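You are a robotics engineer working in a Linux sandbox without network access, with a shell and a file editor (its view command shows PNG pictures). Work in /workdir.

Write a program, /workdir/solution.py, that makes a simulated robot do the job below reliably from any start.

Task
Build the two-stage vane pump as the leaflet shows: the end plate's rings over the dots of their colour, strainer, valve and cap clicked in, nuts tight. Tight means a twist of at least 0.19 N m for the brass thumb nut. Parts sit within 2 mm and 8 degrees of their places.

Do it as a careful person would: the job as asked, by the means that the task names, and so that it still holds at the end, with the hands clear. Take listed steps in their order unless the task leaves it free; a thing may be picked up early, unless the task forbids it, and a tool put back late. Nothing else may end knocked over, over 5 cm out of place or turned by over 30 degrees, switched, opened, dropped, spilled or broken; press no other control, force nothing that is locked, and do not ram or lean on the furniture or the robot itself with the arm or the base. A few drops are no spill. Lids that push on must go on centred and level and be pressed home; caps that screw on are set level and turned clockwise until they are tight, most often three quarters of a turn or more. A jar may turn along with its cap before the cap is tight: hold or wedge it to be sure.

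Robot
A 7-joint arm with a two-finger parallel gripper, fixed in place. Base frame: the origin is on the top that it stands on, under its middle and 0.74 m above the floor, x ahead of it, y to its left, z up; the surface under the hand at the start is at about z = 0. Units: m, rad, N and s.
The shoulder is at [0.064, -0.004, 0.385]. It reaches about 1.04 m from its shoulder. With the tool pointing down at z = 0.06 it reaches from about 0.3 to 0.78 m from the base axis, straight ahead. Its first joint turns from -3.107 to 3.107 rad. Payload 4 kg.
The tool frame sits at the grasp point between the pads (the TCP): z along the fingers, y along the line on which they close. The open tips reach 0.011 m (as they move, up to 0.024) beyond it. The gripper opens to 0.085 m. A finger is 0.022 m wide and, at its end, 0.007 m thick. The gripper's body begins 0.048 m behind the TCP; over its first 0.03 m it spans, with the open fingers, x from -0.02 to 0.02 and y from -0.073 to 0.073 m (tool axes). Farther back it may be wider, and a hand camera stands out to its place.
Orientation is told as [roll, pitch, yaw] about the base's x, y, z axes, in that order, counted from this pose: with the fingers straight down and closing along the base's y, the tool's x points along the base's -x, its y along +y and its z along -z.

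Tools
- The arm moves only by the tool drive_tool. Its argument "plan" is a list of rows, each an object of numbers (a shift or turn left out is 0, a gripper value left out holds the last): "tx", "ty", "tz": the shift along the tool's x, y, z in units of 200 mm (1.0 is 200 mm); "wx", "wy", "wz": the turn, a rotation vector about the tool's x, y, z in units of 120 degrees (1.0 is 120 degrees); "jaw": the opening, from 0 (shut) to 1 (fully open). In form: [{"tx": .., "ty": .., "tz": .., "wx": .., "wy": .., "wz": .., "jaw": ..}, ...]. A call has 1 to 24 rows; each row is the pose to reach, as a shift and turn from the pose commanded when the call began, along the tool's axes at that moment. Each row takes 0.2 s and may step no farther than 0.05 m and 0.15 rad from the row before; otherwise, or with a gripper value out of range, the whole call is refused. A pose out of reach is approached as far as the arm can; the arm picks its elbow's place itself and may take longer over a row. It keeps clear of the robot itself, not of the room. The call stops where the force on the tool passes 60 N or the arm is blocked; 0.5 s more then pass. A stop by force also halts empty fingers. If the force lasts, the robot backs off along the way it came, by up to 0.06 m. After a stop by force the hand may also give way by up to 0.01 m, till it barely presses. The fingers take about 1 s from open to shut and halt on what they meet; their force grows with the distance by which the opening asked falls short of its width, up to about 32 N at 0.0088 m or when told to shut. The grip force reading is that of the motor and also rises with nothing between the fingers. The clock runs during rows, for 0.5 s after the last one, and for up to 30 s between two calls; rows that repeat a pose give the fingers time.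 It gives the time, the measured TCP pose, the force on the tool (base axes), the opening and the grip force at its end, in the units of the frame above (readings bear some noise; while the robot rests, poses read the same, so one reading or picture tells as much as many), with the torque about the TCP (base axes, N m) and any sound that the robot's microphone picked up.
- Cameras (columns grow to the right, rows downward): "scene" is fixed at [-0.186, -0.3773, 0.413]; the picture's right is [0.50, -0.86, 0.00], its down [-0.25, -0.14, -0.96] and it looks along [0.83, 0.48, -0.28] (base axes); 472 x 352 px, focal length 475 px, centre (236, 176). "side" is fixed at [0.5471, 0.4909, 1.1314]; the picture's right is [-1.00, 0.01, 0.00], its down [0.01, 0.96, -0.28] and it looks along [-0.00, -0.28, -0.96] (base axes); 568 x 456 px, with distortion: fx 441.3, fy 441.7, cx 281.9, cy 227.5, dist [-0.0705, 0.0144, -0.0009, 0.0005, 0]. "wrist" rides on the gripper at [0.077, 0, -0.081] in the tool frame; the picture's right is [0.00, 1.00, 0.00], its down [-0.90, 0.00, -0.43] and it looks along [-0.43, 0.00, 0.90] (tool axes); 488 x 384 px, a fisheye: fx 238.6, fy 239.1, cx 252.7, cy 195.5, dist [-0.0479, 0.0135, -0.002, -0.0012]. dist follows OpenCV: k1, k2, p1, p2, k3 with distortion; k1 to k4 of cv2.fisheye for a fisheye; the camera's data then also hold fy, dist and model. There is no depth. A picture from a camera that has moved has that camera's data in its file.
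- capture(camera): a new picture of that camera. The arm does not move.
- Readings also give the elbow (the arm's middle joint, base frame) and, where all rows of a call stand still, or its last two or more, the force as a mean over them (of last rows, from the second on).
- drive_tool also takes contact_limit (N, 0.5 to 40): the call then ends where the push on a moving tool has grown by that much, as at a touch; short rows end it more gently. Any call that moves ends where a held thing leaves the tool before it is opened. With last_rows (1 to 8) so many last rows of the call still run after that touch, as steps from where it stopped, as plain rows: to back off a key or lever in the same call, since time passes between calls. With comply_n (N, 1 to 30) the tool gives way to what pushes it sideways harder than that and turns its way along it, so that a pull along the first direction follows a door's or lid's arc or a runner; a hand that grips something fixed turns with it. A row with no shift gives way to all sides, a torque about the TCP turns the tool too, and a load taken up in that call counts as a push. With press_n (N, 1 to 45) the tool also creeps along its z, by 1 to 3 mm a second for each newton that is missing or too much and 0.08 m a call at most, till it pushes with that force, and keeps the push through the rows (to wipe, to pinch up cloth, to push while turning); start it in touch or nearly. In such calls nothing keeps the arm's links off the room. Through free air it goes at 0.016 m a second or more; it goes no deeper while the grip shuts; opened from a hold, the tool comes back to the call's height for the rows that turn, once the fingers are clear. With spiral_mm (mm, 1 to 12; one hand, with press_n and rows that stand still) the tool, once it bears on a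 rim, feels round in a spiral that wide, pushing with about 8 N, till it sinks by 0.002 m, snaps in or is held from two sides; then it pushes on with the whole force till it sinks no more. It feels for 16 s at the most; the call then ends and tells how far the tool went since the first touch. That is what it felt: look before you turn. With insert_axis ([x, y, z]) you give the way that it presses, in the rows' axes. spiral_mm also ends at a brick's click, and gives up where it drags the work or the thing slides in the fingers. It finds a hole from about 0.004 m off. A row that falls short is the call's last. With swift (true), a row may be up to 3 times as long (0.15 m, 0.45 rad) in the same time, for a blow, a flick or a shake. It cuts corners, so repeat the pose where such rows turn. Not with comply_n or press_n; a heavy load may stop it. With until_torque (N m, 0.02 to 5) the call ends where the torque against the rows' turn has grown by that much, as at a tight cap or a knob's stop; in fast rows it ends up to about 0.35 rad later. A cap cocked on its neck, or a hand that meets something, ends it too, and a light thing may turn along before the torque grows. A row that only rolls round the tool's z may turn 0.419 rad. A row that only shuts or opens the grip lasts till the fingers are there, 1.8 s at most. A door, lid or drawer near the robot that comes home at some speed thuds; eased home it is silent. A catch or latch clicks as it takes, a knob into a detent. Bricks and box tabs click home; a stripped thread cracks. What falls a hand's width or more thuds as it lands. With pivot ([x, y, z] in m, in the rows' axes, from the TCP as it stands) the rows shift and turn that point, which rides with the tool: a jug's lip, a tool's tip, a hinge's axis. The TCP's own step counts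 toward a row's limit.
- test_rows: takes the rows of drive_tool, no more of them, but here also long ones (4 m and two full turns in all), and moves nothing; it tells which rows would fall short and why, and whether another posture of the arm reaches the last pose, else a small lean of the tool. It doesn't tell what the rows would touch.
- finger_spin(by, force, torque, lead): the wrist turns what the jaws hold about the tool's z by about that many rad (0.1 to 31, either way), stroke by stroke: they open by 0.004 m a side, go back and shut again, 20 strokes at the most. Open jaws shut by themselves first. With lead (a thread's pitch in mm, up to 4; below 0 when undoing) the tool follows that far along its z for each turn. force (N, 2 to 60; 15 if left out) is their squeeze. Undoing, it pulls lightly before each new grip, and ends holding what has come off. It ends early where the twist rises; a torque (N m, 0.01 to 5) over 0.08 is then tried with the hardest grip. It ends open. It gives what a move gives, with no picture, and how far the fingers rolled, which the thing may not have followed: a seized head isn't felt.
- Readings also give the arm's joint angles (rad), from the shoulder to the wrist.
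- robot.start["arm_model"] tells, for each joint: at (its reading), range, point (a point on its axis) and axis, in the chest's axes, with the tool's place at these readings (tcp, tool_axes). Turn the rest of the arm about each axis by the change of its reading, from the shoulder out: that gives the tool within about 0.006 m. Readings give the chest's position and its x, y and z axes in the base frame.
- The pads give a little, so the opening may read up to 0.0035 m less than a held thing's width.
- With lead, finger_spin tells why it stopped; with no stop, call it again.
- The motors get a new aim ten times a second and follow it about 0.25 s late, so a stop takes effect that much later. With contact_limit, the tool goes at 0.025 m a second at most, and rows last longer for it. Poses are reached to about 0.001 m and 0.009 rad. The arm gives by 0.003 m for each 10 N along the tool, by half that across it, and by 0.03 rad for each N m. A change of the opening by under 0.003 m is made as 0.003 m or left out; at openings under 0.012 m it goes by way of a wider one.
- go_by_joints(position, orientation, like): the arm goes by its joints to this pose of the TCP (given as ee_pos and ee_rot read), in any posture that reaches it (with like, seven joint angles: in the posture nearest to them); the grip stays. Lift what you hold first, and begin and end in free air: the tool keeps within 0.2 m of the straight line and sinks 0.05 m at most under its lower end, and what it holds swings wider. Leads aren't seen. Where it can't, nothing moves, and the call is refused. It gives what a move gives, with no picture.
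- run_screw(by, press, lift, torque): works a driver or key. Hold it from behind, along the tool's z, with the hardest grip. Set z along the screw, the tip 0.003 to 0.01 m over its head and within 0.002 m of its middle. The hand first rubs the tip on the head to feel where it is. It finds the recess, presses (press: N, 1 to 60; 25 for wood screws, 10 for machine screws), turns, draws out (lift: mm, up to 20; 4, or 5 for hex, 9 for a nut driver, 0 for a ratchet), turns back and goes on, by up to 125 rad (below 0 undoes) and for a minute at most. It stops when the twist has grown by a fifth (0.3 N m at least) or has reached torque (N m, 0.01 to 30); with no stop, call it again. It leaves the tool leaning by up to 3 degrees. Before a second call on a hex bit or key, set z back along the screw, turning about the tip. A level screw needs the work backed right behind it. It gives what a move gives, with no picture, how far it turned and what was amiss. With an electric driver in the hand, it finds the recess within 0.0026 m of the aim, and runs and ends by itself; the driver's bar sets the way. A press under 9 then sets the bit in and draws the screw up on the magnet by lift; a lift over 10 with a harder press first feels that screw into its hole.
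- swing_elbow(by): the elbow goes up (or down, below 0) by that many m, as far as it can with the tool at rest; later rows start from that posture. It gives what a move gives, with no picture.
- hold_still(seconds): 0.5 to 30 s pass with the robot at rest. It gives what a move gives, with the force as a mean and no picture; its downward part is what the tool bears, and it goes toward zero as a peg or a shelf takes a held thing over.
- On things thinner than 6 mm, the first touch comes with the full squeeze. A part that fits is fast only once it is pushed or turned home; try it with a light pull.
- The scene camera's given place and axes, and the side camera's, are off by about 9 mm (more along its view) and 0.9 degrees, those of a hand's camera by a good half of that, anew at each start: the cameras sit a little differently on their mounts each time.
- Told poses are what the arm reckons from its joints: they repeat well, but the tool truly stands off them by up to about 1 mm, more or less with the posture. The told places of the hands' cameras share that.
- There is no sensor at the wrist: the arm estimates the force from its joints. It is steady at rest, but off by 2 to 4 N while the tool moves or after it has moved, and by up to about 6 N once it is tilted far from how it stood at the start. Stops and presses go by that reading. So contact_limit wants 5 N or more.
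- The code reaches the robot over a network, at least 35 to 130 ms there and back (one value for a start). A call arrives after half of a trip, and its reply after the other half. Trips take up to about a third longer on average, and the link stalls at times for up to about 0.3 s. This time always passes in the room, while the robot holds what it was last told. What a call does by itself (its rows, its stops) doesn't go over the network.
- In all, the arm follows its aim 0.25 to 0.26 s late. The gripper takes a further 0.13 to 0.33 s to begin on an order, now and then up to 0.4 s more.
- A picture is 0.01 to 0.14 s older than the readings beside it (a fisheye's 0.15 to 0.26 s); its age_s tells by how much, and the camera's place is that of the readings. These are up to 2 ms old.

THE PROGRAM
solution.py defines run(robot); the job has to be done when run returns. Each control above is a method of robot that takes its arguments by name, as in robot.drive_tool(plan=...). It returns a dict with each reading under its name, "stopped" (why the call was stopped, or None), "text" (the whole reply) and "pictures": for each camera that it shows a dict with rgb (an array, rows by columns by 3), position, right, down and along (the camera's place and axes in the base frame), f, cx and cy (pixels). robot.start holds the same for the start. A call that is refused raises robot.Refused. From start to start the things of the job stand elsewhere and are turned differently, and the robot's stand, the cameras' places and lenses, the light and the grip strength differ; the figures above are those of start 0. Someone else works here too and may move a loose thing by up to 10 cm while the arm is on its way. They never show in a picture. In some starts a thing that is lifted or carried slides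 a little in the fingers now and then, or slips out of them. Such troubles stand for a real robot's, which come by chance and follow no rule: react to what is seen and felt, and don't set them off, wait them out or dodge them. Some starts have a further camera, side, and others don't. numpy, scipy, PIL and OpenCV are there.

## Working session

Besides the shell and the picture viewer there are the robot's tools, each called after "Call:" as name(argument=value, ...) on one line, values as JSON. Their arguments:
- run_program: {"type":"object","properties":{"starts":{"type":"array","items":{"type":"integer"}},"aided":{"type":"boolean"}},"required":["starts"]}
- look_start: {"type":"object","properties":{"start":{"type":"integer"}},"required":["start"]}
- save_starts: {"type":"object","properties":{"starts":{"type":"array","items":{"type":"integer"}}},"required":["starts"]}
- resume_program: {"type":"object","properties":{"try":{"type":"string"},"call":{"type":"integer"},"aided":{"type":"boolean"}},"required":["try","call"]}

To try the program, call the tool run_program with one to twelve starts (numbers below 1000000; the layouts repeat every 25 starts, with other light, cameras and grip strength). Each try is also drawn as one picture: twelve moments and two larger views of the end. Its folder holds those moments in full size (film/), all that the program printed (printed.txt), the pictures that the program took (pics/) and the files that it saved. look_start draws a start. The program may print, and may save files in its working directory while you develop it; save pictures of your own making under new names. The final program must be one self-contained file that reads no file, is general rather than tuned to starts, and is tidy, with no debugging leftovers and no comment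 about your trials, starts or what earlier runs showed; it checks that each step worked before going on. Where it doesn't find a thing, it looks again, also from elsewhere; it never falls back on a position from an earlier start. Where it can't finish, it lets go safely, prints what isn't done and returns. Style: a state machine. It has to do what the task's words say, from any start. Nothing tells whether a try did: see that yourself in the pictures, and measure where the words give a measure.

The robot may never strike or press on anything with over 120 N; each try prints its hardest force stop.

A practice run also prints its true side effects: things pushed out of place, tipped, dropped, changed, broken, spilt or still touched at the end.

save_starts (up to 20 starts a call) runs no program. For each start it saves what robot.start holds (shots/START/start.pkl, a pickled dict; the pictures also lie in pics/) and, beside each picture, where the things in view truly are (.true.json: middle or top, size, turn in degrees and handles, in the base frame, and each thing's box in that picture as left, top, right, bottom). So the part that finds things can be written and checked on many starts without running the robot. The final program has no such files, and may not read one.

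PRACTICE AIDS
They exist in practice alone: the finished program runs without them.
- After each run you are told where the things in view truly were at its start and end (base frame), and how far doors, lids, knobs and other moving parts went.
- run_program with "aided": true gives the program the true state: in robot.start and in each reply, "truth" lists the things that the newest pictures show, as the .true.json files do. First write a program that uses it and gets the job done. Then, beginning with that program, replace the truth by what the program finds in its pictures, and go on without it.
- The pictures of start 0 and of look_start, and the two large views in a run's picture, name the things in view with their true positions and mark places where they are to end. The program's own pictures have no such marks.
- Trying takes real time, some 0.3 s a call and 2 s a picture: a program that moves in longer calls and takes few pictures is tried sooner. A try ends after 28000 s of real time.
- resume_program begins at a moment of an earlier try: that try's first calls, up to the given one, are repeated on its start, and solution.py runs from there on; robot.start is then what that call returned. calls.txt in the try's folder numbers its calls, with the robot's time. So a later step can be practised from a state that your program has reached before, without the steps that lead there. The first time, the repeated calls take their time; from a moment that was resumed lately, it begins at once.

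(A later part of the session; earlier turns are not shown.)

```bash
cd /workdir && cat src/h_plan.py
```

```text
# ---------------------------------------------------------------------------------------------
# Clearance and routes
# ---------------------------------------------------------------------------------------------

PERCHES = ((0.6, 1.3), (0.2, 1.5))      # shoulder and elbow angles that hold the wrist high


class Room:
    """The obstacles at one moment, as a cloud of points over the bench's top.

    Bumps are tool poses that could not be reached because the hand met something on its way down.
    """

    def __init__(self, bodies, floor, clutter=(), bumps=()):
        self.points = np.vstack([body.skin for body in bodies] + list(clutter))
        self.bodies, self.floor, self.bumps, self.shafts = bodies, floor, bumps, {}
        self.middles = np.array([body.middle for body in bodies])
        self.spans = np.array([body.shape.span for body in bodies])
        self.tall = [body for body in bodies if body.kind == "leaflet"]

    def distance(self, points, reach=20 * MM):
        """How far each of some points is from the nearest body, up to a reach."""
        centre, least = points.mean(axis=0), np.full(len(points), reach)
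        reach += np.linalg.norm(points - centre, axis=1).max()
        near = np.linalg.norm(self.middles - centre, axis=1) < self.spans + reach
        for body in itertools.compress(self.bodies, near):
            least = np.minimum(least, body.distance(points))
        return least

    def around(self, body, reach=20 * MM):
        """The distance from a body to the nearest obstacle, up to a reach."""
        near = np.sum((self.points - body.middle) ** 2, axis=1) < (body.shape.span + reach) ** 2
        return body.distance(self.points[near]).min(initial=reach)

    def hand_clearance(self, tool, gap, reach=20 * MM):
        """The distance from the hand to the nearest obstacle, up to a reach."""
        points = carry(inverse(tool), self.points)
        points[:, 1] = np.abs(points[:, 1])
        least = self.distance(carry(tool, tip_corners(gap)), reach).min()
        for body in hand_bodies(round(gap, 3))[:4]:
            local = carry(inverse(body.pose), points)
            low = min(block.low for block in body.shape.solids)
            near = (np.all(np.abs(local[:, :2]) < body.shape.half + reach, axis=1)
                    & (local[:, 2] > low - reach) & (local[:, 2] < body.shape.height + reach))
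            least = body.shape.distance(local[near]).min(initial=least)
        return min(least, carry(tool, hand_corners(round(gap, 3)))[:, 2].min() - self.floor)

    def arm_is_clear(self, joints):
        elbow, wrist, _ = arm_at(joints)
        bones = np.linspace(elbow, wrist, 10)
        return (wrist[2] > self.floor + 0.1
                and all(body.distance(bones).min() > 0.07 for body in self.tall))

    def is_free(self, tool, gap, margin, load=None):
        """Whether the hand, and a body that it holds (given in the tool frame), are clear."""
        if load and self.around(Body(load.kind, tool @ load.pose), 2 * margin) < margin:
            return False
        return self.hand_clearance(tool, gap, 2 * margin) >= margin

    def allows(self, tool, gap, margin, load=None):
        joints = joints_for(tool)
        return (joints is not None and self.arm_is_clear(joints)
                and self.is_free(tool, gap, margin, load))

    def has_shaft(self, tool, gaps, height, margin):
        """Whether the hand can go straight up from a pose at each of some openings."""
        if any(apart(tool, bump) < 15 * MM and angle_between(tool, bump) < 22 * DEG
               for bump in self.bumps):
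            return False
        key = (tool.round(4).tobytes(), gaps, height, margin)
        if key not in self.shafts:
            rises = (tip_allowance(margin), height, *np.arange(10 * MM, height, 15 * MM))
            self.shafts[key] = all(self.allows(shift(z=rise) @ tool, gap, margin)
                                   for rise in rises for gap in gaps)
        return self.shafts[key]


def tip_allowance(margin):
    """How much less room than a margin will do under the fingertips."""
    return max(margin - TIP_CLEAR + 0.3 * MM, 0)


def tip_corners(gap):
    return np.array([(x, side * (gap / 2 + thick), tip_reach(gap)) for side in (-1, 1)
                     for x in (-PAD_HALF_WIDTH, PAD_HALF_WIDTH) for thick in (0, 7 * MM)])


@lru_cache(maxsize=None)
def hand_corners(gap):
    return np.vstack([carry(body.pose, raised(block.at + block.half * sign * np.ones((2, 1)),
                                              [block.low, block.high]))
                      for body in hand_bodies(gap) for block in body.shape.solids
                      for sign in itertools.product((-1, 1), repeat=2)])


def way_points(end, loaded):
    """Stops that may lie on the way to or from the end of a route."""
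    pose, angle = end.pose, bearing(place_of(end.pose))
    alike, upright = [pose @ shift(z=-0.08)], []
    for height, outwards in ((0.1, 0), (0.14, 0), (0.18, 0), (0.22, 0), (0.28, 0), (0.36, 0),
                             (0.16, 0.06), (0.26, 0.06)):
        if height > pose[2, 3] + 5 * MM:
            alike.append(shift(*outwards * heading(angle), height - pose[2, 3]) @ pose)
            if pose[2, 2] > -0.97:
                yaw = np.arctan2(-pose[0, 1], pose[1, 1]) + np.pi
                upright.append(tool_pose(place_of(alike[-1]), yaw))
    upright += [tool_pose(around_shoulder(angle, distance, height), angle)
                for distance, height in ((0.42, 0.3), (0.3, 0.3), (0.36, 0.18))]
    stops = [Stop(pose, joints_for(pose, end.joints)) for pose in alike]
    stops += [Stop(pose, joints_for(pose)) for pose in upright]
    for lift, elbow in () if loaded else PERCHES:
        joints = np.array([end.joints[0], lift, 0, elbow, *end.joints[4:]])
        stops.append(Stop(arm_at(joints)[2], joints))
    return [stop for stop in stops if stop.joints is not None]


def leg_is_free(room, first, last, ends, gap, load):
    """Whether the way between two stops stays clear.

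    The margin grows with the distance from the stops, and from the ends of the whole route.
    """
    def margin_at(tool, poses, most):
        return min(most, 1 * MM + 0.3 * min(apart(tool, pose) for pose in poses))

    (start, joints), (end, last_joints) = first, last
    if is_straight(first, last):
        return all(room.allows(pose, gap, margin_at(pose, ends, 6 * MM), load)
                   for pose in between(start, end, 15 * MM))
    count = 4 + int(np.abs(last_joints - joints).max() * 8 + apart(start, end) / (30 * MM))
    for part in spread(count, 1, least=1):
        posture = joints + part * (last_joints - joints)
        tool = arm_at(posture)[2]
        margin = max(margin_at(tool, (start, end), 30 * MM), margin_at(tool, ends, 6 * MM))
        if not (room.arm_is_clear(posture) and room.is_free(tool, gap, margin, load)):
            return False
    return True


def leg_cost(first, last):
    return 0.3 + np.abs(last.joints - first.joints).max() + 3 * apart(first.pose, last.pose)


def find_route(room, start, goal, gap, load=None):
    """The stops of the shortest clear route from a stop to a pose, or None.  Loads are kept low."""
    end = Stop(goal, joints_for(goal))
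    if end.joints is None:
        return None
    stops = [end, *way_points(start, bool(load)), *way_points(end, bool(load)), start]
    level = max(start.pose[2, 3], goal[2, 3])
    queue, reached = [(0.0, 0.0, [len(stops) - 1])], set()
    while queue:
        _, cost, path = heapq.heappop(queue)
        here = stops[path[-1]]
        if path[-1] in reached:
            continue
        if cost and not leg_is_free(room, stops[path[-2]], here, (start.pose, goal), gap, load):
            continue
        if here is end:
            return [stops[index] for index in path[1:]]
        reached.add(path[-1])
        for index, stop in enumerate(stops):
            if index not in reached:
                total = cost + leg_cost(here, stop)
                total += 2 * (not is_straight(here, stop) and strays(here.joints, stop.joints))
                total += 20 * max(stop.pose[2, 3] - level, 0) * bool(load)
                ahead = leg_cost(stop, end) if index else 0
                heapq.heappush(queue, (total + ahead, total, path + [index]))
    return None


# ---------------------------------------------------------------------------------------------
# Grasps
# ---------------------------------------------------------------------------------------------

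HOVER = 55 * MM            # the hand stands so far over a grasp while it looks
TIP_CLEAR = 1.2 * MM       # the fingertips keep so far over what a part rests on
SPIN_COVER = 0.5           # the least share of its grip zone by which a part is screwed down
LEANS = np.array([0, 10, -10, 17, -17, 25, -25, 30, -30, 38, -38, 45, -45, 52, 60, 65]) * DEG
TURNS = np.arange(24) * 15 * DEG


@dataclass(frozen=True)
class Care:
    """What a grasp has to meet."""
    margin: float       # the room round the hand
    sideways: float     # the most that it leans out of the arm's plane (a sine)
    cover: float        # the least share of the part's grip zone that is between the pads
    skew: float = 0.0   # how far the closing jaws may have to turn a vane

    def suits(self, tool):
        across = heading(bearing(place_of(tool)) + np.pi / 2)
        joints = joints_for(tool) if abs(tool[:2, 2] @ across) <= self.sideways else None
        return joints is not None and np.all(np.abs(joints[4:]) < JOINT_HIGH[4:] - WRIST_SPARE)


CARES = (Care(2.5 * MM, 0.45, 0.25), Care(2.5 * MM, 1.0, 0.25),
         Care(1 * MM, 1.0, 0.25, 12 * DEG), Care(1 * MM, 0.45, 0.05),
         Care(1 * MM, 1.0, 0.05, 12 * DEG), Care(1 * MM, 1.0, 0.05, 22 * DEG))


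@dataclass
class Goal:
    """Where a held part is let go.

    On its way down the part meets its guide when it is a stroke above that pose.  The fingers
    stay above the deck.  The pose may be turned by multiples of the repeat angle (0: by any).
    """
    pose: np.ndarray
    deck: float
    stroke: float = 0.0
    repeat: float = 0.0
    lean: float = 67 * DEG      # the most that the hand may lean there
    on_pump: bool = False
    spun: bool = False          # the part must lie on the tool's axis


@dataclass
class Transfer:
    """A way to take a part and put it down: hold is the part's pose in the tool frame."""
    source: np.ndarray
    hold: np.ndarray
    width: float
    opening: float
    target: np.ndarray
    goal: Goal


@dataclass
class Drag:
    """A way to draw a stator nearer with the shut fingers in its bore."""
    hook: np.ndarray            # the tool's pose in the bore, relative to the stator's place
    way: np.ndarray


def closings(part, care):
    """The tool yaws at which level jaws fit a part, each with the part's width there."""
    axes, size = part.pose[:3, :3], np.append(2 * part.shape.half, part.shape.height)
    yaws = np.arctan2(axes[1], axes[0])
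    if part.kind in ROUND and abs(axes[2, 2]) > 0.85:
        return [(yaws[2 if is_askew(part) else 0] + angle, size[0]) for angle in TURNS]
    if part.kind in ROUND:
        return [(yaws[2] + k * np.pi / 2, size[2 * (k % 2)]) for k in range(4)]
    skews = (0, care.skew, -care.skew) if care.skew and part.kind in VANES else (0,)
    return [(yaws[k] + angle + skew, size[k])
            for k in range(3) if abs(axes[2, k]) < 0.3 and size[k] < FULL_GAP - 15 * MM
            for angle in (-np.pi / 2, np.pi / 2) for skew in skews]


def grip_zone(kind, endwise):
    """Points of a part that the pads ought to cover."""
    shape = SHAPES[kind]
    half = np.minimum(shape.half, 4 * MM) * (endwise or kind not in ROUND)
    is_banded = kind in GRIP_BAND and not endwise
    band = np.array(GRIP_BAND[kind]) * MM if is_banded else (0, shape.height)
    heights = np.linspace(*band, 30)
    return np.array(list(itertools.product(*(np.linspace(-h, h, 5) for h in half), heights)))


def holds(room, part, tool, width, target, goal, care):
    """Holds with the tool turned as given, those that cover most of the grip zone first."""
    zone = grip_zone(part.kind, abs(tool[:3, 1] @ part.pose[:3, 2]) > 0.7)
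    centred = inverse(moved_to(tool, carry(part.pose, zone.mean(axis=0)))) @ part.pose
    zone, tip = carry(centred, zone), tip_reach(width)
    sides = np.array([0] if goal.spun else [0, -2, 2, -4, 4, -6, 6, -8, 8, -9, 9, -10, 10]) * MM
    depths, least = np.arange(-12, 20, 0.5) * MM, SPIN_COVER if goal.spun else care.cover
    across = np.abs(zone[:, 0] - sides[:, None]) < PAD_HALF_WIDTH - 1.5 * MM
    bite = depths - zone[:, 2, None]
    along = (bite > (1.5 * MM if part.kind in ROUND else 0)) & (bite < 24 * MM)
    cover = across.astype(float) @ along / len(zone)
    offsets = np.stack(np.broadcast_arrays(sides[:, None], 0.0, depths - tip), -1)
    for pose, level in ((part.pose, part.bottom), (target, goal.deck)):
        corners = carry(pose @ inverse(centred), offsets[:, :, None] + tip_corners(width))
        cover[corners[..., 2].min(axis=2) < level + TIP_CLEAR] = 0
        good = cover > least
        if good.any():
            clear = room.distance(corners[good].reshape(-1, 3) + tip_allowance(care.margin) * UP)
            cover[good] *= clear.reshape(good.sum(), -1).min(axis=1) >= care.margin
    found = []
    for row, side, places in zip(cover, sides, offsets):
        best = row.argmax()
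        found += [(row[k] * (1 - 20 * abs(side)), shift(*-places[k]) @ centred)
                  for k in range(best, max(best - 20, -1), -6)
                  if row[k] > max(least, 0.4 * row[best])]
    return [hold for _, hold in sorted(found, key=lambda f: -f[0])[:12]]


def squared(kind, hold):
    """A hold after the closing jaws have turned the part flat against them."""
    across, middle = hold[1, :3], SHAPES[kind].middle
    flat = across * (1, 1, 0) if kind in ROUND and abs(across[2]) < 0.7 else np.round(across)
    return hold @ shift(*middle) @ turn(*np.cross(flat, across)) @ shift(*-middle)


def turnings(part, goal, reference, care):
    """The ways to turn a part into a goal's attitude about the jaws' line, the easiest first.

    Each is the tool's pose at the part, the part's width, the part and its pose at the goal.
    At the goal the camera is best on the side of the reference yaw.
    """
    found = []
    poses = [part.pose] + ([] if part.kind in ONE_WAY_UP else [flipped(part.kind, part.pose)])
    for (yaw, width), lean in itertools.product(closings(part, care), LEANS):
        tool = tool_pose(part.middle, yaw, lean) @ shift(z=-15 * MM)
        if not care.suits(tool):
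            continue
        hold = inverse(tool) @ part.pose
        effort = (0.1 * strain(joints_for(tool))
                  + 3 * np.linalg.norm(turn_of(inverse(hold) @ squared(part.kind, hold))))
        for pose in poses:
            up = tool[:3, :3].T @ pose[:3, :3] @ goal.pose[2, :3]
            last_lean = np.arctan2(up[0], -up[2])
            if abs(up[1]) > 0.3 or abs(last_lean) > goal.lean:
                continue
            first = tool_pose((0, 0, 0), reference, last_lean) @ inverse(tool) @ pose
            first = yaw_of(first @ inverse(goal.pose))
            for angle in TURNS:
                miss = wrap(first + angle, goal.repeat) if goal.repeat else 0.0
                if abs(miss) <= 7.5 * DEG:
                    cost = (abs(lean) + abs(last_lean) + 0.5 * (lean ** 2 + last_lean ** 2)
                            + 0.5 * abs(wrap(angle, np.pi)) + 0.05 * abs(wrap(angle)) + effort)
                    found.append((cost, tool, width, pose, first + angle - miss))
    middle = carry(goal.pose, part.shape.middle)
    for _, tool, width, pose, spin in sorted(found, key=lambda f: f[0]):
        target = shift(*middle) @ turn(z=spin) @ shift(*-middle) @ goal.pose
        yield tool, width, Body(part.kind, pose), target


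def plan_transfer(room, part, goal, reference, care):
    """The easiest grasp that has room at the part, at the goal and between them, or None."""
    blocked, tries = set(), 0
    for tool, width, held, target in turnings(part, goal, reference, care):
        arrival = target @ inverse(squared(part.kind, inverse(tool) @ held.pose))
        here, there = tool.tobytes(), (*arrival[:3, :2].round(2).flat, round(tool[2, 0], 2))
        if here in blocked or there in blocked or not care.suits(arrival):
            continue
        cramped = {here, there}
        for hold in holds(room, held, tool, width, target, goal, care):
            load = Body(part.kind, squared(part.kind, hold))
            first, last = held.pose @ inverse(hold), target @ inverse(load.pose)
            opening = next((gap for gap in (width + 18 * MM, width + 8 * MM)
                            if room.has_shaft(first, (gap, width), HOVER, care.margin)), None)
            arrives = room.has_shaft(last, (width + 8 * MM, width), goal.stroke + 30 * MM,
                                     care.margin)
            cramped -= {opening and here, arrives and there}
            if opening and arrives:
                first, last = shift(z=HOVER) @ first, shift(z=goal.stroke + 20 * MM) @ last
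                if find_route(room, Stop(first, joints_for(first)), last, width, load):
                    return Transfer(held.pose, hold, width, opening, target, goal)
                tries += 10
                break
        blocked |= cramped
        tries += not cramped
        if tries > 60:
            break
    return None


def free_spots(room, part, base, count=5):
    """Spots within easy reach where a part can be put down, the best first."""
    spots = plan_grid((-0.36, -0.16), (0.36, 0.14), 20 * MM).reshape(-1, 2)
    spots = carry(base.pose, raised(spots, 0.0))
    spots[:, 2] = room.floor
    free = cKDTree(room.points[:, :2]).query(spots[:, :2])[0] - part.shape.radius
    reach = np.linalg.norm(spots[:, :2] - SHOULDER[:2], axis=1)
    cost = (4 * np.maximum(0.07 - free, 0) + 2 * np.maximum(np.abs(reach - 0.48) - 0.08, 0)
            + 0.5 * np.linalg.norm(spots - part.middle, axis=1)
            + 0.2 * np.linalg.norm(spots - base.middle, axis=1))
    chosen = []
    for index in np.argsort(cost):
        if (len(chosen) < count and free[index] > 15 * MM
                and all(np.linalg.norm(spots[index] - other) > 50 * MM for other in chosen)):
            chosen.append(spots[index])
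    return chosen


def staging_goals(room, part, base, hops):
    """Goals on the bench after which a part can be stood up within so many hops, this included."""
    spots = free_spots(room, part, base)
    if attitude(part) != INVERTED:
        for spot in spots:
            yield Goal(shift(*spot), room.floor)
    if attitude(part) != STANDING and hops > 1:
        for spot, angle in itertools.product(spots, np.array([0, 180, 45, -45, 90, -90]) * DEG):
            pose = part.pose if attitude(part) == LYING else turn(y=-np.pi / 2)
            pose = turn(z=bearing(spot) + angle - np.arctan2(-pose[1, 2], -pose[0, 2])) @ pose
            yield Goal(resting(part.kind, pose, spot), room.floor, repeat=2 * np.pi)
    if attitude(part) == INVERTED and hops > 2:
        for spot in spots:
            yield Goal(resting(part.kind, turn(x=np.pi), spot), room.floor)


def hooks(room, part, care):
    """The tool's poses, relative to a stator's place, with the shut fingers in its bore."""
    bore, depth = shift(*part.middle[:2], part.bottom), 13 * MM
    low_corner = shift(PAD_HALF_WIDTH, 0, -tip_reach(0.0))
    for angle in np.array([0, 20, -20, 40, -40]) * DEG:
        yaw = bearing(part.middle) + angle
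        for lean in LEANS[LEANS >= 0]:
            outwards = depth * np.tan(lean) - 12 * MM
            place = np.append(outwards * heading(yaw), part.shape.height - depth)
            hook = tool_pose(place, yaw, lean) @ low_corner
            if lean < 55 * DEG and room.has_shaft(bore @ hook, (0.0,), HOVER, care.margin):
                yield hook
                break


def drags(room, part, care):
    """The ways to draw a stator that stands far off towards the robot, the best first."""
    if "stator" not in part.kind or attitude(part) != STANDING or is_askew(part):
        return
    away, bore = bearing(part.middle), np.append(part.middle[:2], part.bottom)
    ways = [np.append(-length * heading(away + angle * DEG), 0)
            for length in np.arange(0.03, 0.25, 0.03) for angle in range(-75, 76, 15)]
    ways = sorted((way for way in ways if outreach(bore + way) > 0.62),
                  key=lambda way: outreach(bore + way) + 0.3 * np.linalg.norm(way))
    for hook, way in itertools.product(hooks(room, part, care), ways):
        if all(room.around(Body(part.kind, step @ part.pose)) > 8 * MM
               and room.allows(step @ shift(*bore) @ hook, 0.0, care.margin)
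               for step in between(np.eye(4), shift(*way), 10 * MM)):
            yield Drag(hook, way)
```

```bash
cd /workdir && cat src/a_head.py src/g_arm.py
```

```text
"""Builds the two-stage vane pump with a 7-joint arm and its wrist camera.

Every thing on the bench is modelled as a few rounded blocks.  The models are fitted to the
edges in the wrist pictures to find where things are, and are used again to keep the hand clear
of them.  A state machine (Assembler) takes the parts through the leaflet's steps one by one.
Lengths are in metres, except in the model tables, which are in millimetres.
"""
import contextlib
import heapq
import itertools
from dataclasses import dataclass, field
from functools import cached_property, lru_cache
from typing import NamedTuple

import cv2
import numpy as np
from scipy import ndimage
from scipy.spatial import cKDTree
from scipy.spatial.transform import Rotation

MM = 0.001
DEG = np.pi / 180
UP = np.array([0.0, 0.0, 1.0])


# ---------------------------------------------------------------------------------------------
# Poses (4 x 4 matrices)
# ---------------------------------------------------------------------------------------------

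def shift(x=0.0, y=0.0, z=0.0):
    pose = np.eye(4)
    pose[:3, 3] = x, y, z
    return pose


def turn(x=0.0, y=0.0, z=0.0):
    """The pose that turns by a rotation vector."""
    pose = np.eye(4)
    pose[:3, :3] = cv2.Rodrigues(np.array([x, y, z], float))[0]
    return pose


def nudge(step):
    """The pose for a shift and a rotation vector, six numbers in all."""
    pose = turn(*step[3:6])
    pose[:3, 3] = step[:3]
    return pose


def level_pose(x, y, z, yaw):
    return shift(x, y, z) @ turn(z=yaw)


def inverse(pose):
    back = np.eye(4)
    back[:3, :3] = pose[:3, :3].T
    back[:3, 3] = -pose[:3, :3].T @ pose[:3, 3]
    return back


def carry(pose, points):
    return points @ pose[:3, :3].T + pose[:3, 3]


def place_of(pose):
    return pose[:3, 3]


def moved_to(pose, place):
    return shift(*(place - place_of(pose))) @ pose


def yaw_of(pose):
    return np.arctan2(pose[1, 0], pose[0, 0])


def turn_of(pose):
    return Rotation.from_matrix(pose[:3, :3]).as_rotvec()


def apart(first, second):
    """The distance between the origins of two poses."""
    return np.linalg.norm(place_of(first) - place_of(second))


def angle_between(first, second):
    return np.arccos(np.clip((np.sum(first[:3, :3] * second[:3, :3]) - 1) / 2, -1, 1))


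def wrap(angle, period=2 * np.pi):
    return (angle + period / 2) % period - period / 2


# ---------------------------------------------------------------------------------------------
# The arm
# ---------------------------------------------------------------------------------------------

SHOULDER = np.array([0.06, 0.0, 0.385])
UPPER_ARM, FOREARM, WRIST_TO_TOOL = 0.4208, 0.3143, 0.3095
JOINT_LOW = np.array([-2.9, -2.1, -3.0, 0.22, -2.96, -1.98, -2.96])
JOINT_HIGH = np.array([2.9, 2.1, 3.0, 2.48, 2.96, 1.98, 2.96])
WRIST_SPARE = np.array([0.1, 0.04, 0.12])   # plans keep so far inside the last three joints' limits
STIFFNESS = 3.3 / MM    # N/m, against a push from below
SPLAY = 0.65            # such a push moves the tool outwards by this times its give and outreach
CARRY_PACE = 11 * MM    # in a row
TOOL_DOWN = turn(y=np.pi)


def tool_pose(place, yaw, lean=0.0):
    """The tool with its camera on the side of the yaw; a lean points the fingers to that side."""
    return shift(*place) @ turn(z=yaw + np.pi) @ turn(y=lean) @ TOOL_DOWN


def bearing(place):
    return np.arctan2(place[1] - SHOULDER[1], place[0] - SHOULDER[0])


def outreach(place):
    return np.hypot(place[0] - SHOULDER[0], place[1] - SHOULDER[1])


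def around_shoulder(angle, distance, height):
    return np.append(SHOULDER[:2] + distance * heading(angle), height)


def joints_for(tool, like=None):
    """The easiest or the most alike joint angles that reach a pose with the elbow up, or None."""
    wrist = carry(tool, -WRIST_TO_TOOL * UP) - SHOULDER
    bend = (wrist @ wrist - UPPER_ARM ** 2 - FOREARM ** 2) / (2 * UPPER_ARM * FOREARM)
    if abs(bend) > 1:
        return None
    swing, elbow = np.arctan2(wrist[1], wrist[0]), np.arccos(bend)
    lift = (np.arctan2(np.hypot(*wrist[:2]), wrist[2])
            - np.arctan2(FOREARM * np.sin(elbow), UPPER_ARM + FOREARM * bend))
    rest = inverse(turn(z=swing) @ turn(y=lift + elbow)) @ tool @ turn(z=np.pi)
    roll, pitch = np.arctan2(rest[1, 2], rest[0, 2]), np.arccos(np.clip(rest[2, 2], -1, 1))
    spin = yaw_of(turn(y=-pitch) @ turn(z=-roll) @ rest)
    choices = [np.array([swing, lift, 0, elbow, wrap(flip - roll), side * pitch, wrap(flip - spin)])
               for flip, side in ((0, 1), (np.pi, -1))]
    choices = [q for q in choices if np.all(q > JOINT_LOW) and np.all(q < JOINT_HIGH)]
    cost = strain if like is None else lambda q: np.abs(q - like).sum()
    return min(choices, key=cost, default=None)


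def strain(joints):
    """How far the wrist is twisted from its easiest posture."""
    return abs(joints[4]) + 0.5 * abs(joints[6])


def arm_at(joints):
    """The elbow's place, the wrist's place and the tool's pose at some joint angles."""
    elbow = (shift(*SHOULDER) @ turn(z=joints[0]) @ turn(y=joints[1]) @ turn(z=-joints[2])
             @ shift(z=UPPER_ARM))
    wrist = elbow @ turn(y=joints[3]) @ turn(z=-joints[4]) @ shift(z=FOREARM)
    tool = wrist @ turn(y=joints[5]) @ turn(z=np.pi - joints[6]) @ shift(z=WRIST_TO_TOOL)
    return place_of(elbow), place_of(wrist), tool


def strays(first, last):
    """Whether the tool swings wide or low while the joints go evenly between two postures."""
    path = np.array([place_of(arm_at(joints)[2]) for joints in np.linspace(first, last, 9)])
    line = np.linspace(path[0], path[-1], 20)
    return cKDTree(line).query(path)[0].max() > 0.15 or path[:, 2].min() < line[:, 2].min() - 0.035


def is_bent(*angles):
    """Whether a joint keeps well to one side of zero."""
    return min(angles) > 0.15 or max(angles) < -0.15


def wrings(first, last):
    """Whether the forearm rolls far between two postures while the wrist straightens."""
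    return abs(first[4] - last[4]) > 0.8 and not is_bent(first[5], last[5])


def between(start, end, pace=40 * MM):
    """Poses along the straight line after a start up to an end, at most a pace apart."""
    way, angles = place_of(end) - place_of(start), turn_of(inverse(start) @ end)
    count = int(max(1, np.ceil(np.linalg.norm(way) / pace),
                    np.ceil(np.linalg.norm(angles) / min(0.13, 10 * pace))))
    return [shift(*way * k / count) @ start @ turn(*angles * k / count)
            for k in range(1, count + 1)]


class Stop(NamedTuple):
    """A pose of the tool, and the posture that the arm has there."""
    pose: np.ndarray
    joints: np.ndarray


def is_straight(first, last):
    """Whether the move between two stops is better made on a line than by the joints."""
    return (apart(first.pose, last.pose) < 0.25 and angle_between(first.pose, last.pose) < 0.12
            and np.abs(first.joints - last.joints).max() < 1.5)


class Arm:
    """The robot's controls in terms of poses; aim is the pose that it was last told."""

    def __init__(self, robot):
        self.robot, self.heard = robot, ""
        self.note(robot.start)
        self.aim = self.tool
        tool = shift(*robot.start["ee_pos"])
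        axes = np.array(robot.start["arm_model"]["tool_axes"]).T
        tool[:3, :3] = Rotation.from_matrix(axes).as_matrix()
        self.camera = Camera(robot.start["pictures"]["wrist"], tool)

    def note(self, reply):
        self.reply = reply
        self.tool = shift(*reply["ee_pos"])
        self.tool[:3, :3] = Rotation.from_euler("xyz", reply["ee_rot"]).as_matrix()
        self.tool = self.tool @ TOOL_DOWN
        self.gap = reply["finger_gap"]
        self.force = np.array(reply["ft_force"])
        self.joints = np.array(reply["joint angles"])
        self.heard += "".join(line for line in reply["text"].splitlines() if "heard" in line)

    @property
    def stop(self):
        return Stop(self.aim, self.joints)

    def has_heard_snap(self):
        return "snap" in self.heard or "click" in self.heard

    def drive(self, poses, gap=None, **options):
        """Runs through poses; returns whether it got through without a stop."""
        for first in range(0, len(poses), 24):
            rows = []
            for pose in poses[first:first + 24]:
                step = inverse(self.aim) @ pose
                numbers = np.concatenate([place_of(step) / 0.2, turn_of(step) / (120 * DEG)])
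                rows.append(dict(zip(("tx", "ty", "tz", "wx", "wy", "wz"), numbers.tolist())))
                if gap is not None:
                    rows[-1]["jaw"] = float(np.clip(gap / FULL_GAP, 0, 1))
            self.note(self.robot.drive_tool(plan=rows, **options))
            if self.reply["stopped"]:
                self.aim = self.tool
                return False
            self.aim = pose
        return True

    def line(self, pose, pace=40 * MM, gap=None, **options):
        return self.drive(between(self.aim, pose, pace), gap, **options)

    def settle(self, pose, within):
        """Goes gently to a pose, unless it touches, and makes up for the joints' friction."""
        if not self.line(pose, pace=5 * MM, contact_limit=15):
            return False
        for _ in range(4):
            miss = inverse(self.tool) @ pose
            if (np.linalg.norm((place_of(pose) - place_of(self.tool))[:2]) < within
                    and np.linalg.norm(turn_of(miss)) < 0.008):
                break
            self.line(self.aim @ nudge(0.7 * np.concatenate([place_of(miss), turn_of(miss)])))
        self.aim = pose
        return True

    def lift(self, height, pace=40 * MM):
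        """Goes straight up into free air, where the tool stands at its aim again."""
        free = self.line(shift(z=height) @ self.aim, pace)
        if apart(self.aim, self.tool) > 1.5 * MM:
            self.aim = self.tool
        return free

    def press(self, force, sink=0.0, spiral=None):
        """Pushes straight down on what is to sink by so much, and eases off again.

        With a spiral's width, it feels round for a hole.
        """
        place, give = place_of(self.tool), force / STIFFNESS
        slant = 0.0 if spiral else SPLAY * outreach(place) * give / (give + max(sink, 0))
        way = np.append(-slant * heading(bearing(place)), -1)
        axis = way @ self.aim[:3, :3] / np.linalg.norm(way)
        options = dict(spiral_mm=spiral / MM) if spiral else {}
        if self.drive([self.aim] * 5, press_n=force, insert_axis=axis.tolist(), **options):
            origin = self.tool if spiral else self.aim
            crept = origin[2, 3] - self.tool[2, 3] + max(self.force[2], 0) / STIFFNESS
            self.aim = shift(*crept * way) @ origin
        self.pressed = self.reply  # dev
        self.line(shift(z=1 * MM) @ self.tool)

    def grip(self, gap):
        self.drive([self.aim], gap)

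    def spin(self, **options):
        """Turns what the jaws hold; returns whether that ended at the torque asked for."""
        self.note(self.robot.finger_spin(**options))
        self.aim = self.tool
        return "twist" in self.reply["text"]

    def by_joints(self, pose, joints, halvings=3):
        """Swings the joints evenly to a posture, in shorter legs if the whole one is too wide."""
        if not (halvings and (strays(self.joints, joints) or wrings(self.joints, joints))):
            angles = Rotation.from_matrix((pose @ inverse(TOOL_DOWN))[:3, :3]).as_euler("xyz")
            with contextlib.suppress(self.robot.Refused):
                self.note(self.robot.go_by_joints(position=place_of(pose).tolist(),
                                                  orientation=angles.tolist(),
                                                  like=joints.tolist()))
                self.aim = self.tool if self.reply["stopped"] else pose
                return not self.reply["stopped"]
            print('   refused', halvings, self.joints, joints, file=LOG)  # dev
        if not halvings:
            return self.line(pose)
        middle = (self.joints + joints) / 2
        return (self.by_joints(arm_at(middle)[2], middle, halvings - 1)
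                and self.by_joints(pose, joints, halvings - 1))

    def glide(self, pose, joints):
        """Takes the tool along the way that it would go by the joints, but at the carrying pace."""
        tools = [arm_at(posture)[2] for posture in np.linspace(self.joints, joints, 200)]
        error, path = place_of(self.aim) - place_of(tools[0]), [self.aim]
        for share, tool in zip(np.linspace(1, 0, len(tools)), tools):
            tool = shift(*share * error) @ tool
            is_due = apart(tool, path[-1]) > CARRY_PACE or angle_between(tool, path[-1]) > 0.07
            if is_due or not share:
                path.append(tool)
        return self.drive(path[1:]) and apart(self.tool, pose) < 5 * MM

    def go(self, stop, loaded):
        """One leg of a route.  A load goes slowly, unless the wrist is nearly straight."""
        pose, joints = stop
        if is_straight(self.stop, stop):
            return self.line(pose, CARRY_PACE if loaded else 40 * MM)
        if loaded and abs(self.joints[2]) < 0.2 and is_bent(self.joints[5], joints[5]):
            done = self.glide(pose, joints); print('   glide', done, self.joints - joints, angle_between(self.tool, pose), file=LEGS)  # dev
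            return done  # dev
            return self.glide(pose, joints)
        return self.by_joints(pose, joints)

    def look(self):
        self.drive([self.aim] * 2)
        picture = self.robot.capture(camera="wrist")["pictures"]["wrist"]
        return View(self.camera, picture, self.gap)
```

```bash
cd /workdir && cat src/d_view.py; cat x_dev.py | head -120
```

```text
# ---------------------------------------------------------------------------------------------
# Pictures and edge fitting
# ---------------------------------------------------------------------------------------------

LENS_REACH = 1.02          # rad off the axis up to which the fisheye gives a usable picture
HUES = {"teal": (13, 0.2), "blue": (-5, 0.45), "red": (-157, 0.6), "brown": (-171, 0.25),
        "brass": (166, 0.45)}   # each paint's hue (degrees) and its least strength
PAINTS = ["any", "grey", *HUES]
FULL_SCALE = {np.uint8: 255, np.int8: 127, np.int16: 8191}


def packed(values, kind):
    """Values of about the size of one as integers of some kind, to save memory."""
    return np.round(values * FULL_SCALE[kind]).astype(kind)


def unpacked(image):
    return image.astype(np.float32) / FULL_SCALE[image.dtype.type]


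def sample(image, pixels):
    """Bilinear samples of a packed image at an array of pixels (at least two-dimensional)."""
    grid = np.ascontiguousarray(pixels, np.float32)
    return unpacked(cv2.remap(image, grid, None, cv2.INTER_LINEAR, borderMode=cv2.BORDER_REPLICATE))


class Camera:
    """The wrist camera: its lens, where it is said to sit and where it is found to sit."""

    def __init__(self, picture, tool):
        self.focal = np.array([picture["f"], picture["fy"]])
        self.centre = np.array([picture["cx"], picture["cy"]])
        self.bend = np.concatenate([np.asarray(picture["dist"])[::-1], [1.0]])
        self.size = np.array(picture["rgb"].shape[1::-1])
        self.told_mount = inverse(tool) @ self.told_pose(picture)
        self.mount = self.told_mount

    @staticmethod
    def told_pose(picture):
        pose = shift(*picture["position"])
        axes = np.column_stack([picture["right"], picture["down"], picture["along"]])
        pose[:3, :3] = Rotation.from_matrix(axes).as_matrix()
        return pose

    def project(self, points):
        """The pixels of points given in the camera's frame."""
        radius = np.maximum(np.hypot(points[..., 0], points[..., 1]), 1e-9)
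        angle = np.minimum(np.arctan2(radius, points[..., 2]), 1.6)
        scale = angle * np.polyval(self.bend, angle ** 2) / radius
        return self.centre + self.focal * points[..., :2] * scale[..., None]

    def rays(self, pixels):
        offset = (pixels - self.centre) / self.focal
        bent = np.maximum(np.linalg.norm(offset, axis=-1, keepdims=True), 1e-9)
        angle = bent
        for _ in range(6):
            angle = bent / np.polyval(self.bend, angle ** 2)
        return np.concatenate([offset * np.sin(angle) / bent, np.cos(angle)], axis=-1)

    def shows(self, pixels):
        in_frame = np.all((pixels > 4) & (pixels < self.size - 5), axis=-1)
        offset = np.linalg.norm((pixels - self.centre) / self.focal, axis=-1)
        return in_frame & (offset < LENS_REACH)

    def hand_mask(self, gap, widen):
        """The pixels that the hand covers, widened by so many pixels."""
        mask = np.zeros(self.size[::-1], np.uint8)
        for body in hand_bodies(gap):
            for block in body.shape.solids[:5 if body.shape is HAND_BODY else None]:
                outline, _ = block.outline(8 * MM)
                outline = np.vstack([outline] + [[centre] for centre, _ in block.corners()])
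                heights = np.linspace(max(block.low, -0.11), block.high, 4)
                points = np.vstack([raised(outline, z) for z in heights])
                points = carry(inverse(self.mount) @ body.pose, points)
                points = points[points[:, 2] > 10 * MM]
                if len(points) > 2 and block.at[0] < 50 * MM:
                    hull = cv2.convexHull(np.round(self.project(points) * 16).astype(np.int32))
                    cv2.fillConvexPoly(mask, hull, 1, shift=4)
        return cv2.dilate(mask, np.ones((2 * widen + 1,) * 2, np.uint8)) > 0


class View:
    """One wrist picture with the tool's pose and the opening at that moment."""

    def __init__(self, camera, picture, gap):
        self.camera, self.gap = camera, gap
        self.tool = camera.told_pose(picture) @ inverse(camera.told_mount)
        image = cv2.GaussianBlur(picture["rgb"].astype(np.float32) / 255, (0, 0), 0.5)
        grain = image - cv2.GaussianBlur(image, (0, 0), 1.0)
        self.image = packed(image, np.int16)
        self.noise = max(float(np.median(np.abs(grain[60:220, 120:370]))), 0.0012)

    @property
    def pose(self):
        return self.tool @ self.camera.mount

    @property
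    def eye(self):
        return place_of(self.pose)

    @cached_property
    def hand(self):
        return [Body("hand", self.tool, PALM)] + [Body("hand", self.tool @ piece.pose, piece.shape)
                                                  for piece in hand_bodies(self.gap)[1:]]

    @cached_property
    def usable(self):
        pixels = plan_grid((-0.5, -0.5), self.camera.size - 0.5, 1.0)
        return packed(self.camera.shows(pixels) & ~self.camera.hand_mask(self.gap, 3), np.uint8)

    @cached_property
    def tones(self):
        """Brightness, greenness and blueness (log ratios), each less that of the bench nearby."""
        red, green, blue = np.moveaxis(np.log(unpacked(self.image) + 0.04), 2, 0)
        tones = np.dstack([(red + green + blue) / 3, green - (red + blue) / 2, blue - red])
        smooth, usable = cv2.GaussianBlur(tones, (0, 0), 1.5), self.usable > 0
        greenest = usable & (smooth[..., 1] > np.percentile(smooth[usable, 1], 75))
        usual = np.median(smooth[greenest], axis=0)
        bench = usable & np.all(np.abs(smooth - usual)[..., 1:] < (0.055, 0.08), axis=2)
        bench = cv2.erode(bench.astype(np.float32), np.ones((3, 3)))[..., None]
        sums = np.dstack([tones * bench, bench])
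        sums = cv2.GaussianBlur(sums, (0, 0), 6) + 0.05 * cv2.GaussianBlur(sums, (0, 0), 20)
        return packed(tones - (sums[..., :3] + 1e-4 * usual) / (sums[..., 3:] + 1e-4), np.int16)

    @cached_property
    def paints(self):
        """For each pixel, how much it looks like anything but the bench, and like each paint."""
        light, green, blue = np.moveaxis(cv2.GaussianBlur(unpacked(self.tones), (0, 0), 0.6), 2, 0)
        strange = np.sqrt((green / 0.06) ** 2 + (blue / 0.15) ** 2
                          + (np.maximum(np.abs(light) - 0.15, 0) / 0.35) ** 2)
        strange = np.clip(1.5 * strange - 0.5, 0, 1)
        hue, strength = np.arctan2(green + 0.05, blue) / DEG, np.hypot(green + 0.05, blue)
        paints = {"any": strange, "grey": strange * np.clip(2 - np.abs(blue) / 0.12, 0, 1)}
        for name, (middle, least) in HUES.items():
            paints[name] = (np.clip(1.8 - np.abs(wrap(hue - middle, 360)) / 8, 0, 1)
                            * np.clip(2 * strength / least - 1, 0, 1))
        return np.dstack([packed(paints[name], np.uint8) for name in PAINTS])

    def project(self, points):
        return self.camera.project(carry(inverse(self.pose), points))

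    def at_height(self, pixels, height):
        """Where the rays through pixels meet a level plane."""
        rays = self.camera.rays(np.asarray(pixels, float)) @ self.pose[:3, :3].T
        return self.eye + rays * (height - self.eye[2]) / np.minimum(rays[..., 2:], -1e-3)

    def sees(self, points, others=()):
        """Which points are in the picture and hidden neither by the hand nor by other bodies."""
        pixels = self.project(points)
        seen = self.camera.shows(pixels)
        if not seen.any():
            return seen
        free = sample(self.usable, pixels[None])[0] == 1
        for bodies, margin, doubted in ((self.hand, 0.8 * MM, ~free), (others, 0.3 * MM, True)):
            for body in bodies:
                asked = seen & doubted
                if asked.any():
                    seen[asked] = ~body.hides(points[asked], self.eye, margin)
        return seen

    def edge_points(self, body, others=()):
        """The points and tangents (in the body's frame) of the edges that this view shows."""
        eye = carry(inverse(body.pose), self.eye)
        points, tangents = body.shape.edges(eye)
        seen = ~body.shape.hides(points, eye)
        seen[seen] = self.sees(carry(body.pose, points[seen]), others)
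        return points[seen], tangents[seen]

    def edge_steps(self, pixels, normals, reach):
        """For each pixel, how far along its normal the likeliest edge lies, and its strength."""
        offsets = np.arange(-reach - 1.5, reach + 1.6, 0.5)
        across = pixels[:, None] + offsets[:, None] * normals[:, None]
        along = (normals[:, ::-1] * [-1, 1])[:, None]
        profile = sum(sample(self.image, across + k * along) for k in (-1, 0, 1)) / 3
        slope = np.linalg.norm(profile[:, 2:] - profile[:, :-2], axis=2)
        before, here, after = slope[:, :-2], slope[:, 1:-1], slope[:, 2:]
        offsets = offsets[2:-2]
        merit = np.sqrt(here) * (here >= before) * (here > after) / (1 + (offsets / reach) ** 2)
        best = (np.arange(len(pixels)), merit.argmax(axis=1))
        bend = np.minimum(before[best] - 2 * here[best] + after[best], -1e-6)
        step = offsets[best[1]] + np.clip(0.25 * (before[best] - after[best]) / bend, -0.25, 0.25)
        strength = np.clip(here[best] / (8 * self.noise) - 0.4, 0, 1) * (merit[best] > 0)
        return step, strength


PALM = Shape(*HAND_BODY.solids[:3], step=50)


@dataclass
class Fit:
    """The outcome of an edge fit; support is the share of the shown edges that were found."""
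    values: np.ndarray
    support: float
    count: int
    spread: np.ndarray


def pixels_and_normals(camera, pose, points, tangents):
    pixels = camera.project(carry(pose, points))
    along = camera.project(carry(pose, points + 0.2 * MM * tangents)) - pixels
    length = np.maximum(np.linalg.norm(along, axis=1, keepdims=True), 1e-9)
    return pixels, along[:, ::-1] * [-1, 1] / length


def fit_edges(sightings, doubt, reaches, values):
    """Finds the values that lay model edges on picture edges.

    A sighting is (view, points, tangents, placing); placing(values) is the pose of the points in
    the camera's frame.  The values are expected to lie within their doubt of zero.
    Each round looks for edges as many pixels to each side as its reach.
    """
    sightings = [s for s in sightings if len(s[1]) > 3]
    doubt = np.asarray(doubt, float)
    if not sightings:
        return Fit(values, 0.0, 0, doubt)
    for reach in reaches:
        slopes, steps, strengths = [], [], []
        for view, points, tangents, placing in sightings:
            pixels, normals = pixels_and_normals(view.camera, placing(values), points, tangents)
            step, strength = view.edge_steps(pixels, normals, reach)
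            moved = np.stack([carry(placing(values + 1e-3 * change), points)
                              for change in np.diag(doubt)])
            slopes.append(np.sum((view.camera.project(moved) - pixels) * normals, axis=2).T * 1e3)
            steps.append(step)
            strengths.append(strength)
        slope, step, strength = np.vstack(slopes), np.hstack(steps), np.hstack(strengths)
        change = np.zeros(len(doubt))
        for width in np.array([0.8, 0.5, 0.35, 0.3]) * reach:
            weight = strength / (1 + ((step - slope @ change) / width) ** 2) ** 2
            normal = slope.T @ (slope * weight[:, None]) + np.eye(len(doubt))
            change = np.linalg.solve(normal, slope.T @ (weight * step) - values / doubt)
        values = values + change * doubt
    found = strength * np.exp(-0.5 * ((step - slope @ change) / 0.6) ** 2)
    return Fit(values, found.mean(), len(found), np.sqrt(np.diag(np.linalg.inv(normal))) * doubt)


WIDE, NARROW = (6, 5, 4, 3, 2), (2.5, 2, 1.5, 1.5)


def refine(body, views, others=(), doubt=(5, 5, 0, 0, 0, 8), rounds=(WIDE, NARROW), axes=None):
    """Moves a body onto its edges in the views and returns the fit.

    The doubt is that of its shift (mm) and its turn about its middle (degrees), along the base's
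    axes or those of the given pose; a zero holds that freedom.
    """
    doubt = np.array(doubt) * np.repeat([MM, DEG], 3)
    free = np.eye(6)[:, doubt > 0]
    frame = np.eye(4) if axes is None else axes.copy()
    frame[:3, 3] = body.middle
    first = body.pose
    gone = np.zeros(free.shape[1])

    def moved(values):
        return frame @ nudge(free @ values) @ inverse(frame) @ first

    for reaches in rounds:
        sightings = [(view, *view.edge_points(body, others),
                      lambda values, back=inverse(view.pose): back @ moved(values))
                     for view in views]
        fit = fit_edges(sightings, doubt[doubt > 0], reaches, gone)
        gone = fit.values
        body.pose = moved(gone)
    return fit


def calibrate(base, views, rounds=((8, 6, 5), WIDE, NARROW)):
    """Finds the camera's true mount, and the base's place, from views all round the base."""
    camera = views[0].camera
    doubt = np.array([6, 6, 6, 1, 1, 1, 10, 10, 1, 0.1, 0.1, 3]) * np.repeat([MM, DEG, MM, DEG], 3)
    first = level_pose(*place_of(base.pose)[:2], 0, yaw_of(base.pose))
    camera.mount, base.pose, values = camera.told_mount, first, np.zeros(12)

    def placing(view):
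        return lambda x: (inverse(view.tool @ camera.told_mount @ nudge(x[:6]))
                          @ first @ nudge(x[6:]))

    for reaches in rounds:
        sightings = [(view, *view.edge_points(base), placing(view)) for view in views]
        fit = fit_edges(sightings, doubt, reaches, values)
        values = fit.values
        camera.mount, base.pose = camera.told_mount @ nudge(values[:6]), first @ nudge(values[6:])
    return fit
import pickle,os,time,traceback,json
np.set_printoptions(precision=2,suppress=True,linewidth=200)
MAXCALLS=1500; LEGS=open('legs.txt','w'); LOG=open('log.txt','w'); T0=time.time()
class Counted:
    def __init__(s,robot,n=0): s.r=robot; s.n=n; s.start=robot.start; s.Refused=robot.Refused; s.truth={}; s.all={}; s.last=robot.start; s.cpu=time.process_time(); s.limit=n+MAXCALLS
    def __getattr__(s,k):
        f=getattr(s.r,k)
        def call(**a):
            o=f(**a); s.n+=1
            if k=='go_by_joints': print('   route-leg %.1fs'%(o['clock']-s.last['clock']-(time.process_time()-s.cpu)),np.array(o['joint angles'])-s.last['joint angles'],'miss %.2f'%np.abs(np.array(o['joint angles'])-a['like']).max(),file=LEGS,flush=True)
            if 'joint angles' in o: s.last=o; s.cpu=time.process_time()
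            if s.n>s.limit: raise SystemError("call limit")
            if k=='capture' and o.get('truth'): s.truth=o['truth']; s.all.update({(t['name'],tuple(t['centre'])):t for t in s.truth})
            return o
        return call
def _say(self,*a): print(f"   [{self.robot.n} {self.arm.reply['clock']:.0f}s]",*a,file=LOG,flush=True)
def _entering(self,state):
    print(f"{state.__name__} [{self.robot.n} {self.arm.reply['clock']:.0f}s real {time.time()-T0:.0f} cpu {time.process_time():.0f}]",self.steps[0].kind if self.steps else '',file=LOG,flush=True)
    os.makedirs('st',exist_ok=True); r=self.robot; self.robot=self.arm.robot=None
    pickle.dump((state.__name__,{k:v for k,v in self.__dict__.items() if k not in('cal_views','views','exp')}|{'views':[]}),open(f'st/{r.n}.pkl','wb')); self.robot=self.arm.robot=r
def _extra(self):
    skip=('clock','ee_','ft_','finger_','joint','elbow','chest','mean force')
    return ' | '.join(l for l in self.arm.reply['text'].split('\n') if not l.startswith(skip))
NAMES={'steel spacer':'spacer','inlet strainer':'strainer','exhaust valve':'valve','shaft cap':'cap','brass thumb nut':'nut'}
def true_of(self,p):
    T=[t for t in self.robot.truth or [] if NAMES.get(t['name'],t['name'])==p.kind]
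    if not T: return ''
    t=min(T,key=lambda t:np.linalg.norm(p.middle-t['centre'])); return 'true%s tilt %s'%(((t['centre']-p.middle)/MM).round(1),t['tilt'])
def _keep(self,view,name,fit,expected,merit=None):
    p=self.part; F=view.tool if name=='hand' else self.base.pose; e=Body(p.kind,expected)
    self.say(name,p.kind,'sup %.2f n %d'%(fit.support,fit.count),'' if merit is None else 'merit %.2f'%merit,((p.middle-e.middle)@F[:3,:3]/MM).round(1),(turn_of(p.pose@inverse(expected))@F[:3,:3]/DEG).round(1),true_of(self,p))
    os.makedirs('k',exist_ok=True)
    pickle.dump(dict(view=small(view),part=(p.kind,p.pose),expected=expected,base=self.base.pose,truth=self.robot.truth,others=[(b.kind,b.pose) for b in self.others(p)]),open(f'k/{self.robot.n:04d}_{name}_{p.kind.replace(" ","_")}.pkl','wb'))
def _offset(self):
    e=(self.arm.tool@self.hold); t=self.transfer.target; return ((place_of(e)-place_of(t))@self.base.pose[:3,:3]/MM).round(1)
def _surveyed(self,views):
    want=[s.kind for s in self.steps]+list(FIXTURES)
    for b in self.things: want.remove(b.kind)
    self.say('surveyed',len(views),'missing',want,[f'{b.kind} {b.merit:.2f} {attitude(b)}' for b in self.things if b.merit<0.4 and b.kind!='plate rest' or attitude(b)!=STANDING and b.kind not in('valve','strainer')])
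    pickle.dump(dict(views=[small(v) for v in views],base=self.base.pose,leaflet=self.leaflet.pose,built=[(b.kind,b.pose) for b in self.built],things=[(b.kind,b.pose) for b in self.things],clutter=self.clutter[0],truth=list(self.robot.all.values())),open(f'sur{self.surveys}.pkl','wb')); self.robot.all={}
def _negative(self,view):
    if not self.steps: return
    b=Body(self.steps[0].kind,self.seat_of(self.steps[0])); o=self.others(); fit=refine(b,[view],o,doubt=(0.5,0.5,2,0,0,2))
    self.say('empty',b.kind,'sup %.2f n %d merit %.2f'%(fit.support,fit.count,fit.support*likeness(b,[view],o)))
Assembler.negative=_negative; Assembler.offset=_offset; Assembler.surveyed=_surveyed
def small(view): return dict(image=view.raw,tool=view.tool,gap=view.gap,cam=dict(view.camera.__dict__))
Assembler.say=_say; Assembler.entering=_entering; Assembler.extra=_extra; Assembler.keep=_keep
Shape.__reduce__=lambda s: (shape_named,(next(k for k,v in SHAPES.items() if v is s),))
def shape_named(k): return SHAPES[k]
def run(robot):
    register()
    res=json.load(open('/workdir/resume.json')) if os.path.exists('/workdir/resume.json') else None
    try:
        if res and robot.start['clock']>0:
            name,d=pickle.load(open(f"/workdir/runs/{res[0]}/st/{res[1]}.pkl",'rb'))
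            a=Assembler.__new__(Assembler); a.__dict__.update(d); a.robot=a.arm.robot=Counted(robot,res[1])
            if len(res)>2: exec(res[2])
            a.run(getattr(a,res[3] if len(res)>3 else name))
        else:
            a=Assembler(Counted(robot)); a.run()
    except Exception:
        traceback.print_exc(file=LOG); LOG.flush(); print('EXC',traceback.format_exc().strip().split('\n')[-1])

_vinit=View.__init__
def _vi(self,camera,picture,gap): _vinit(self,camera,picture,gap); self.raw=picture['rgb']
View.__init__=_vi
```

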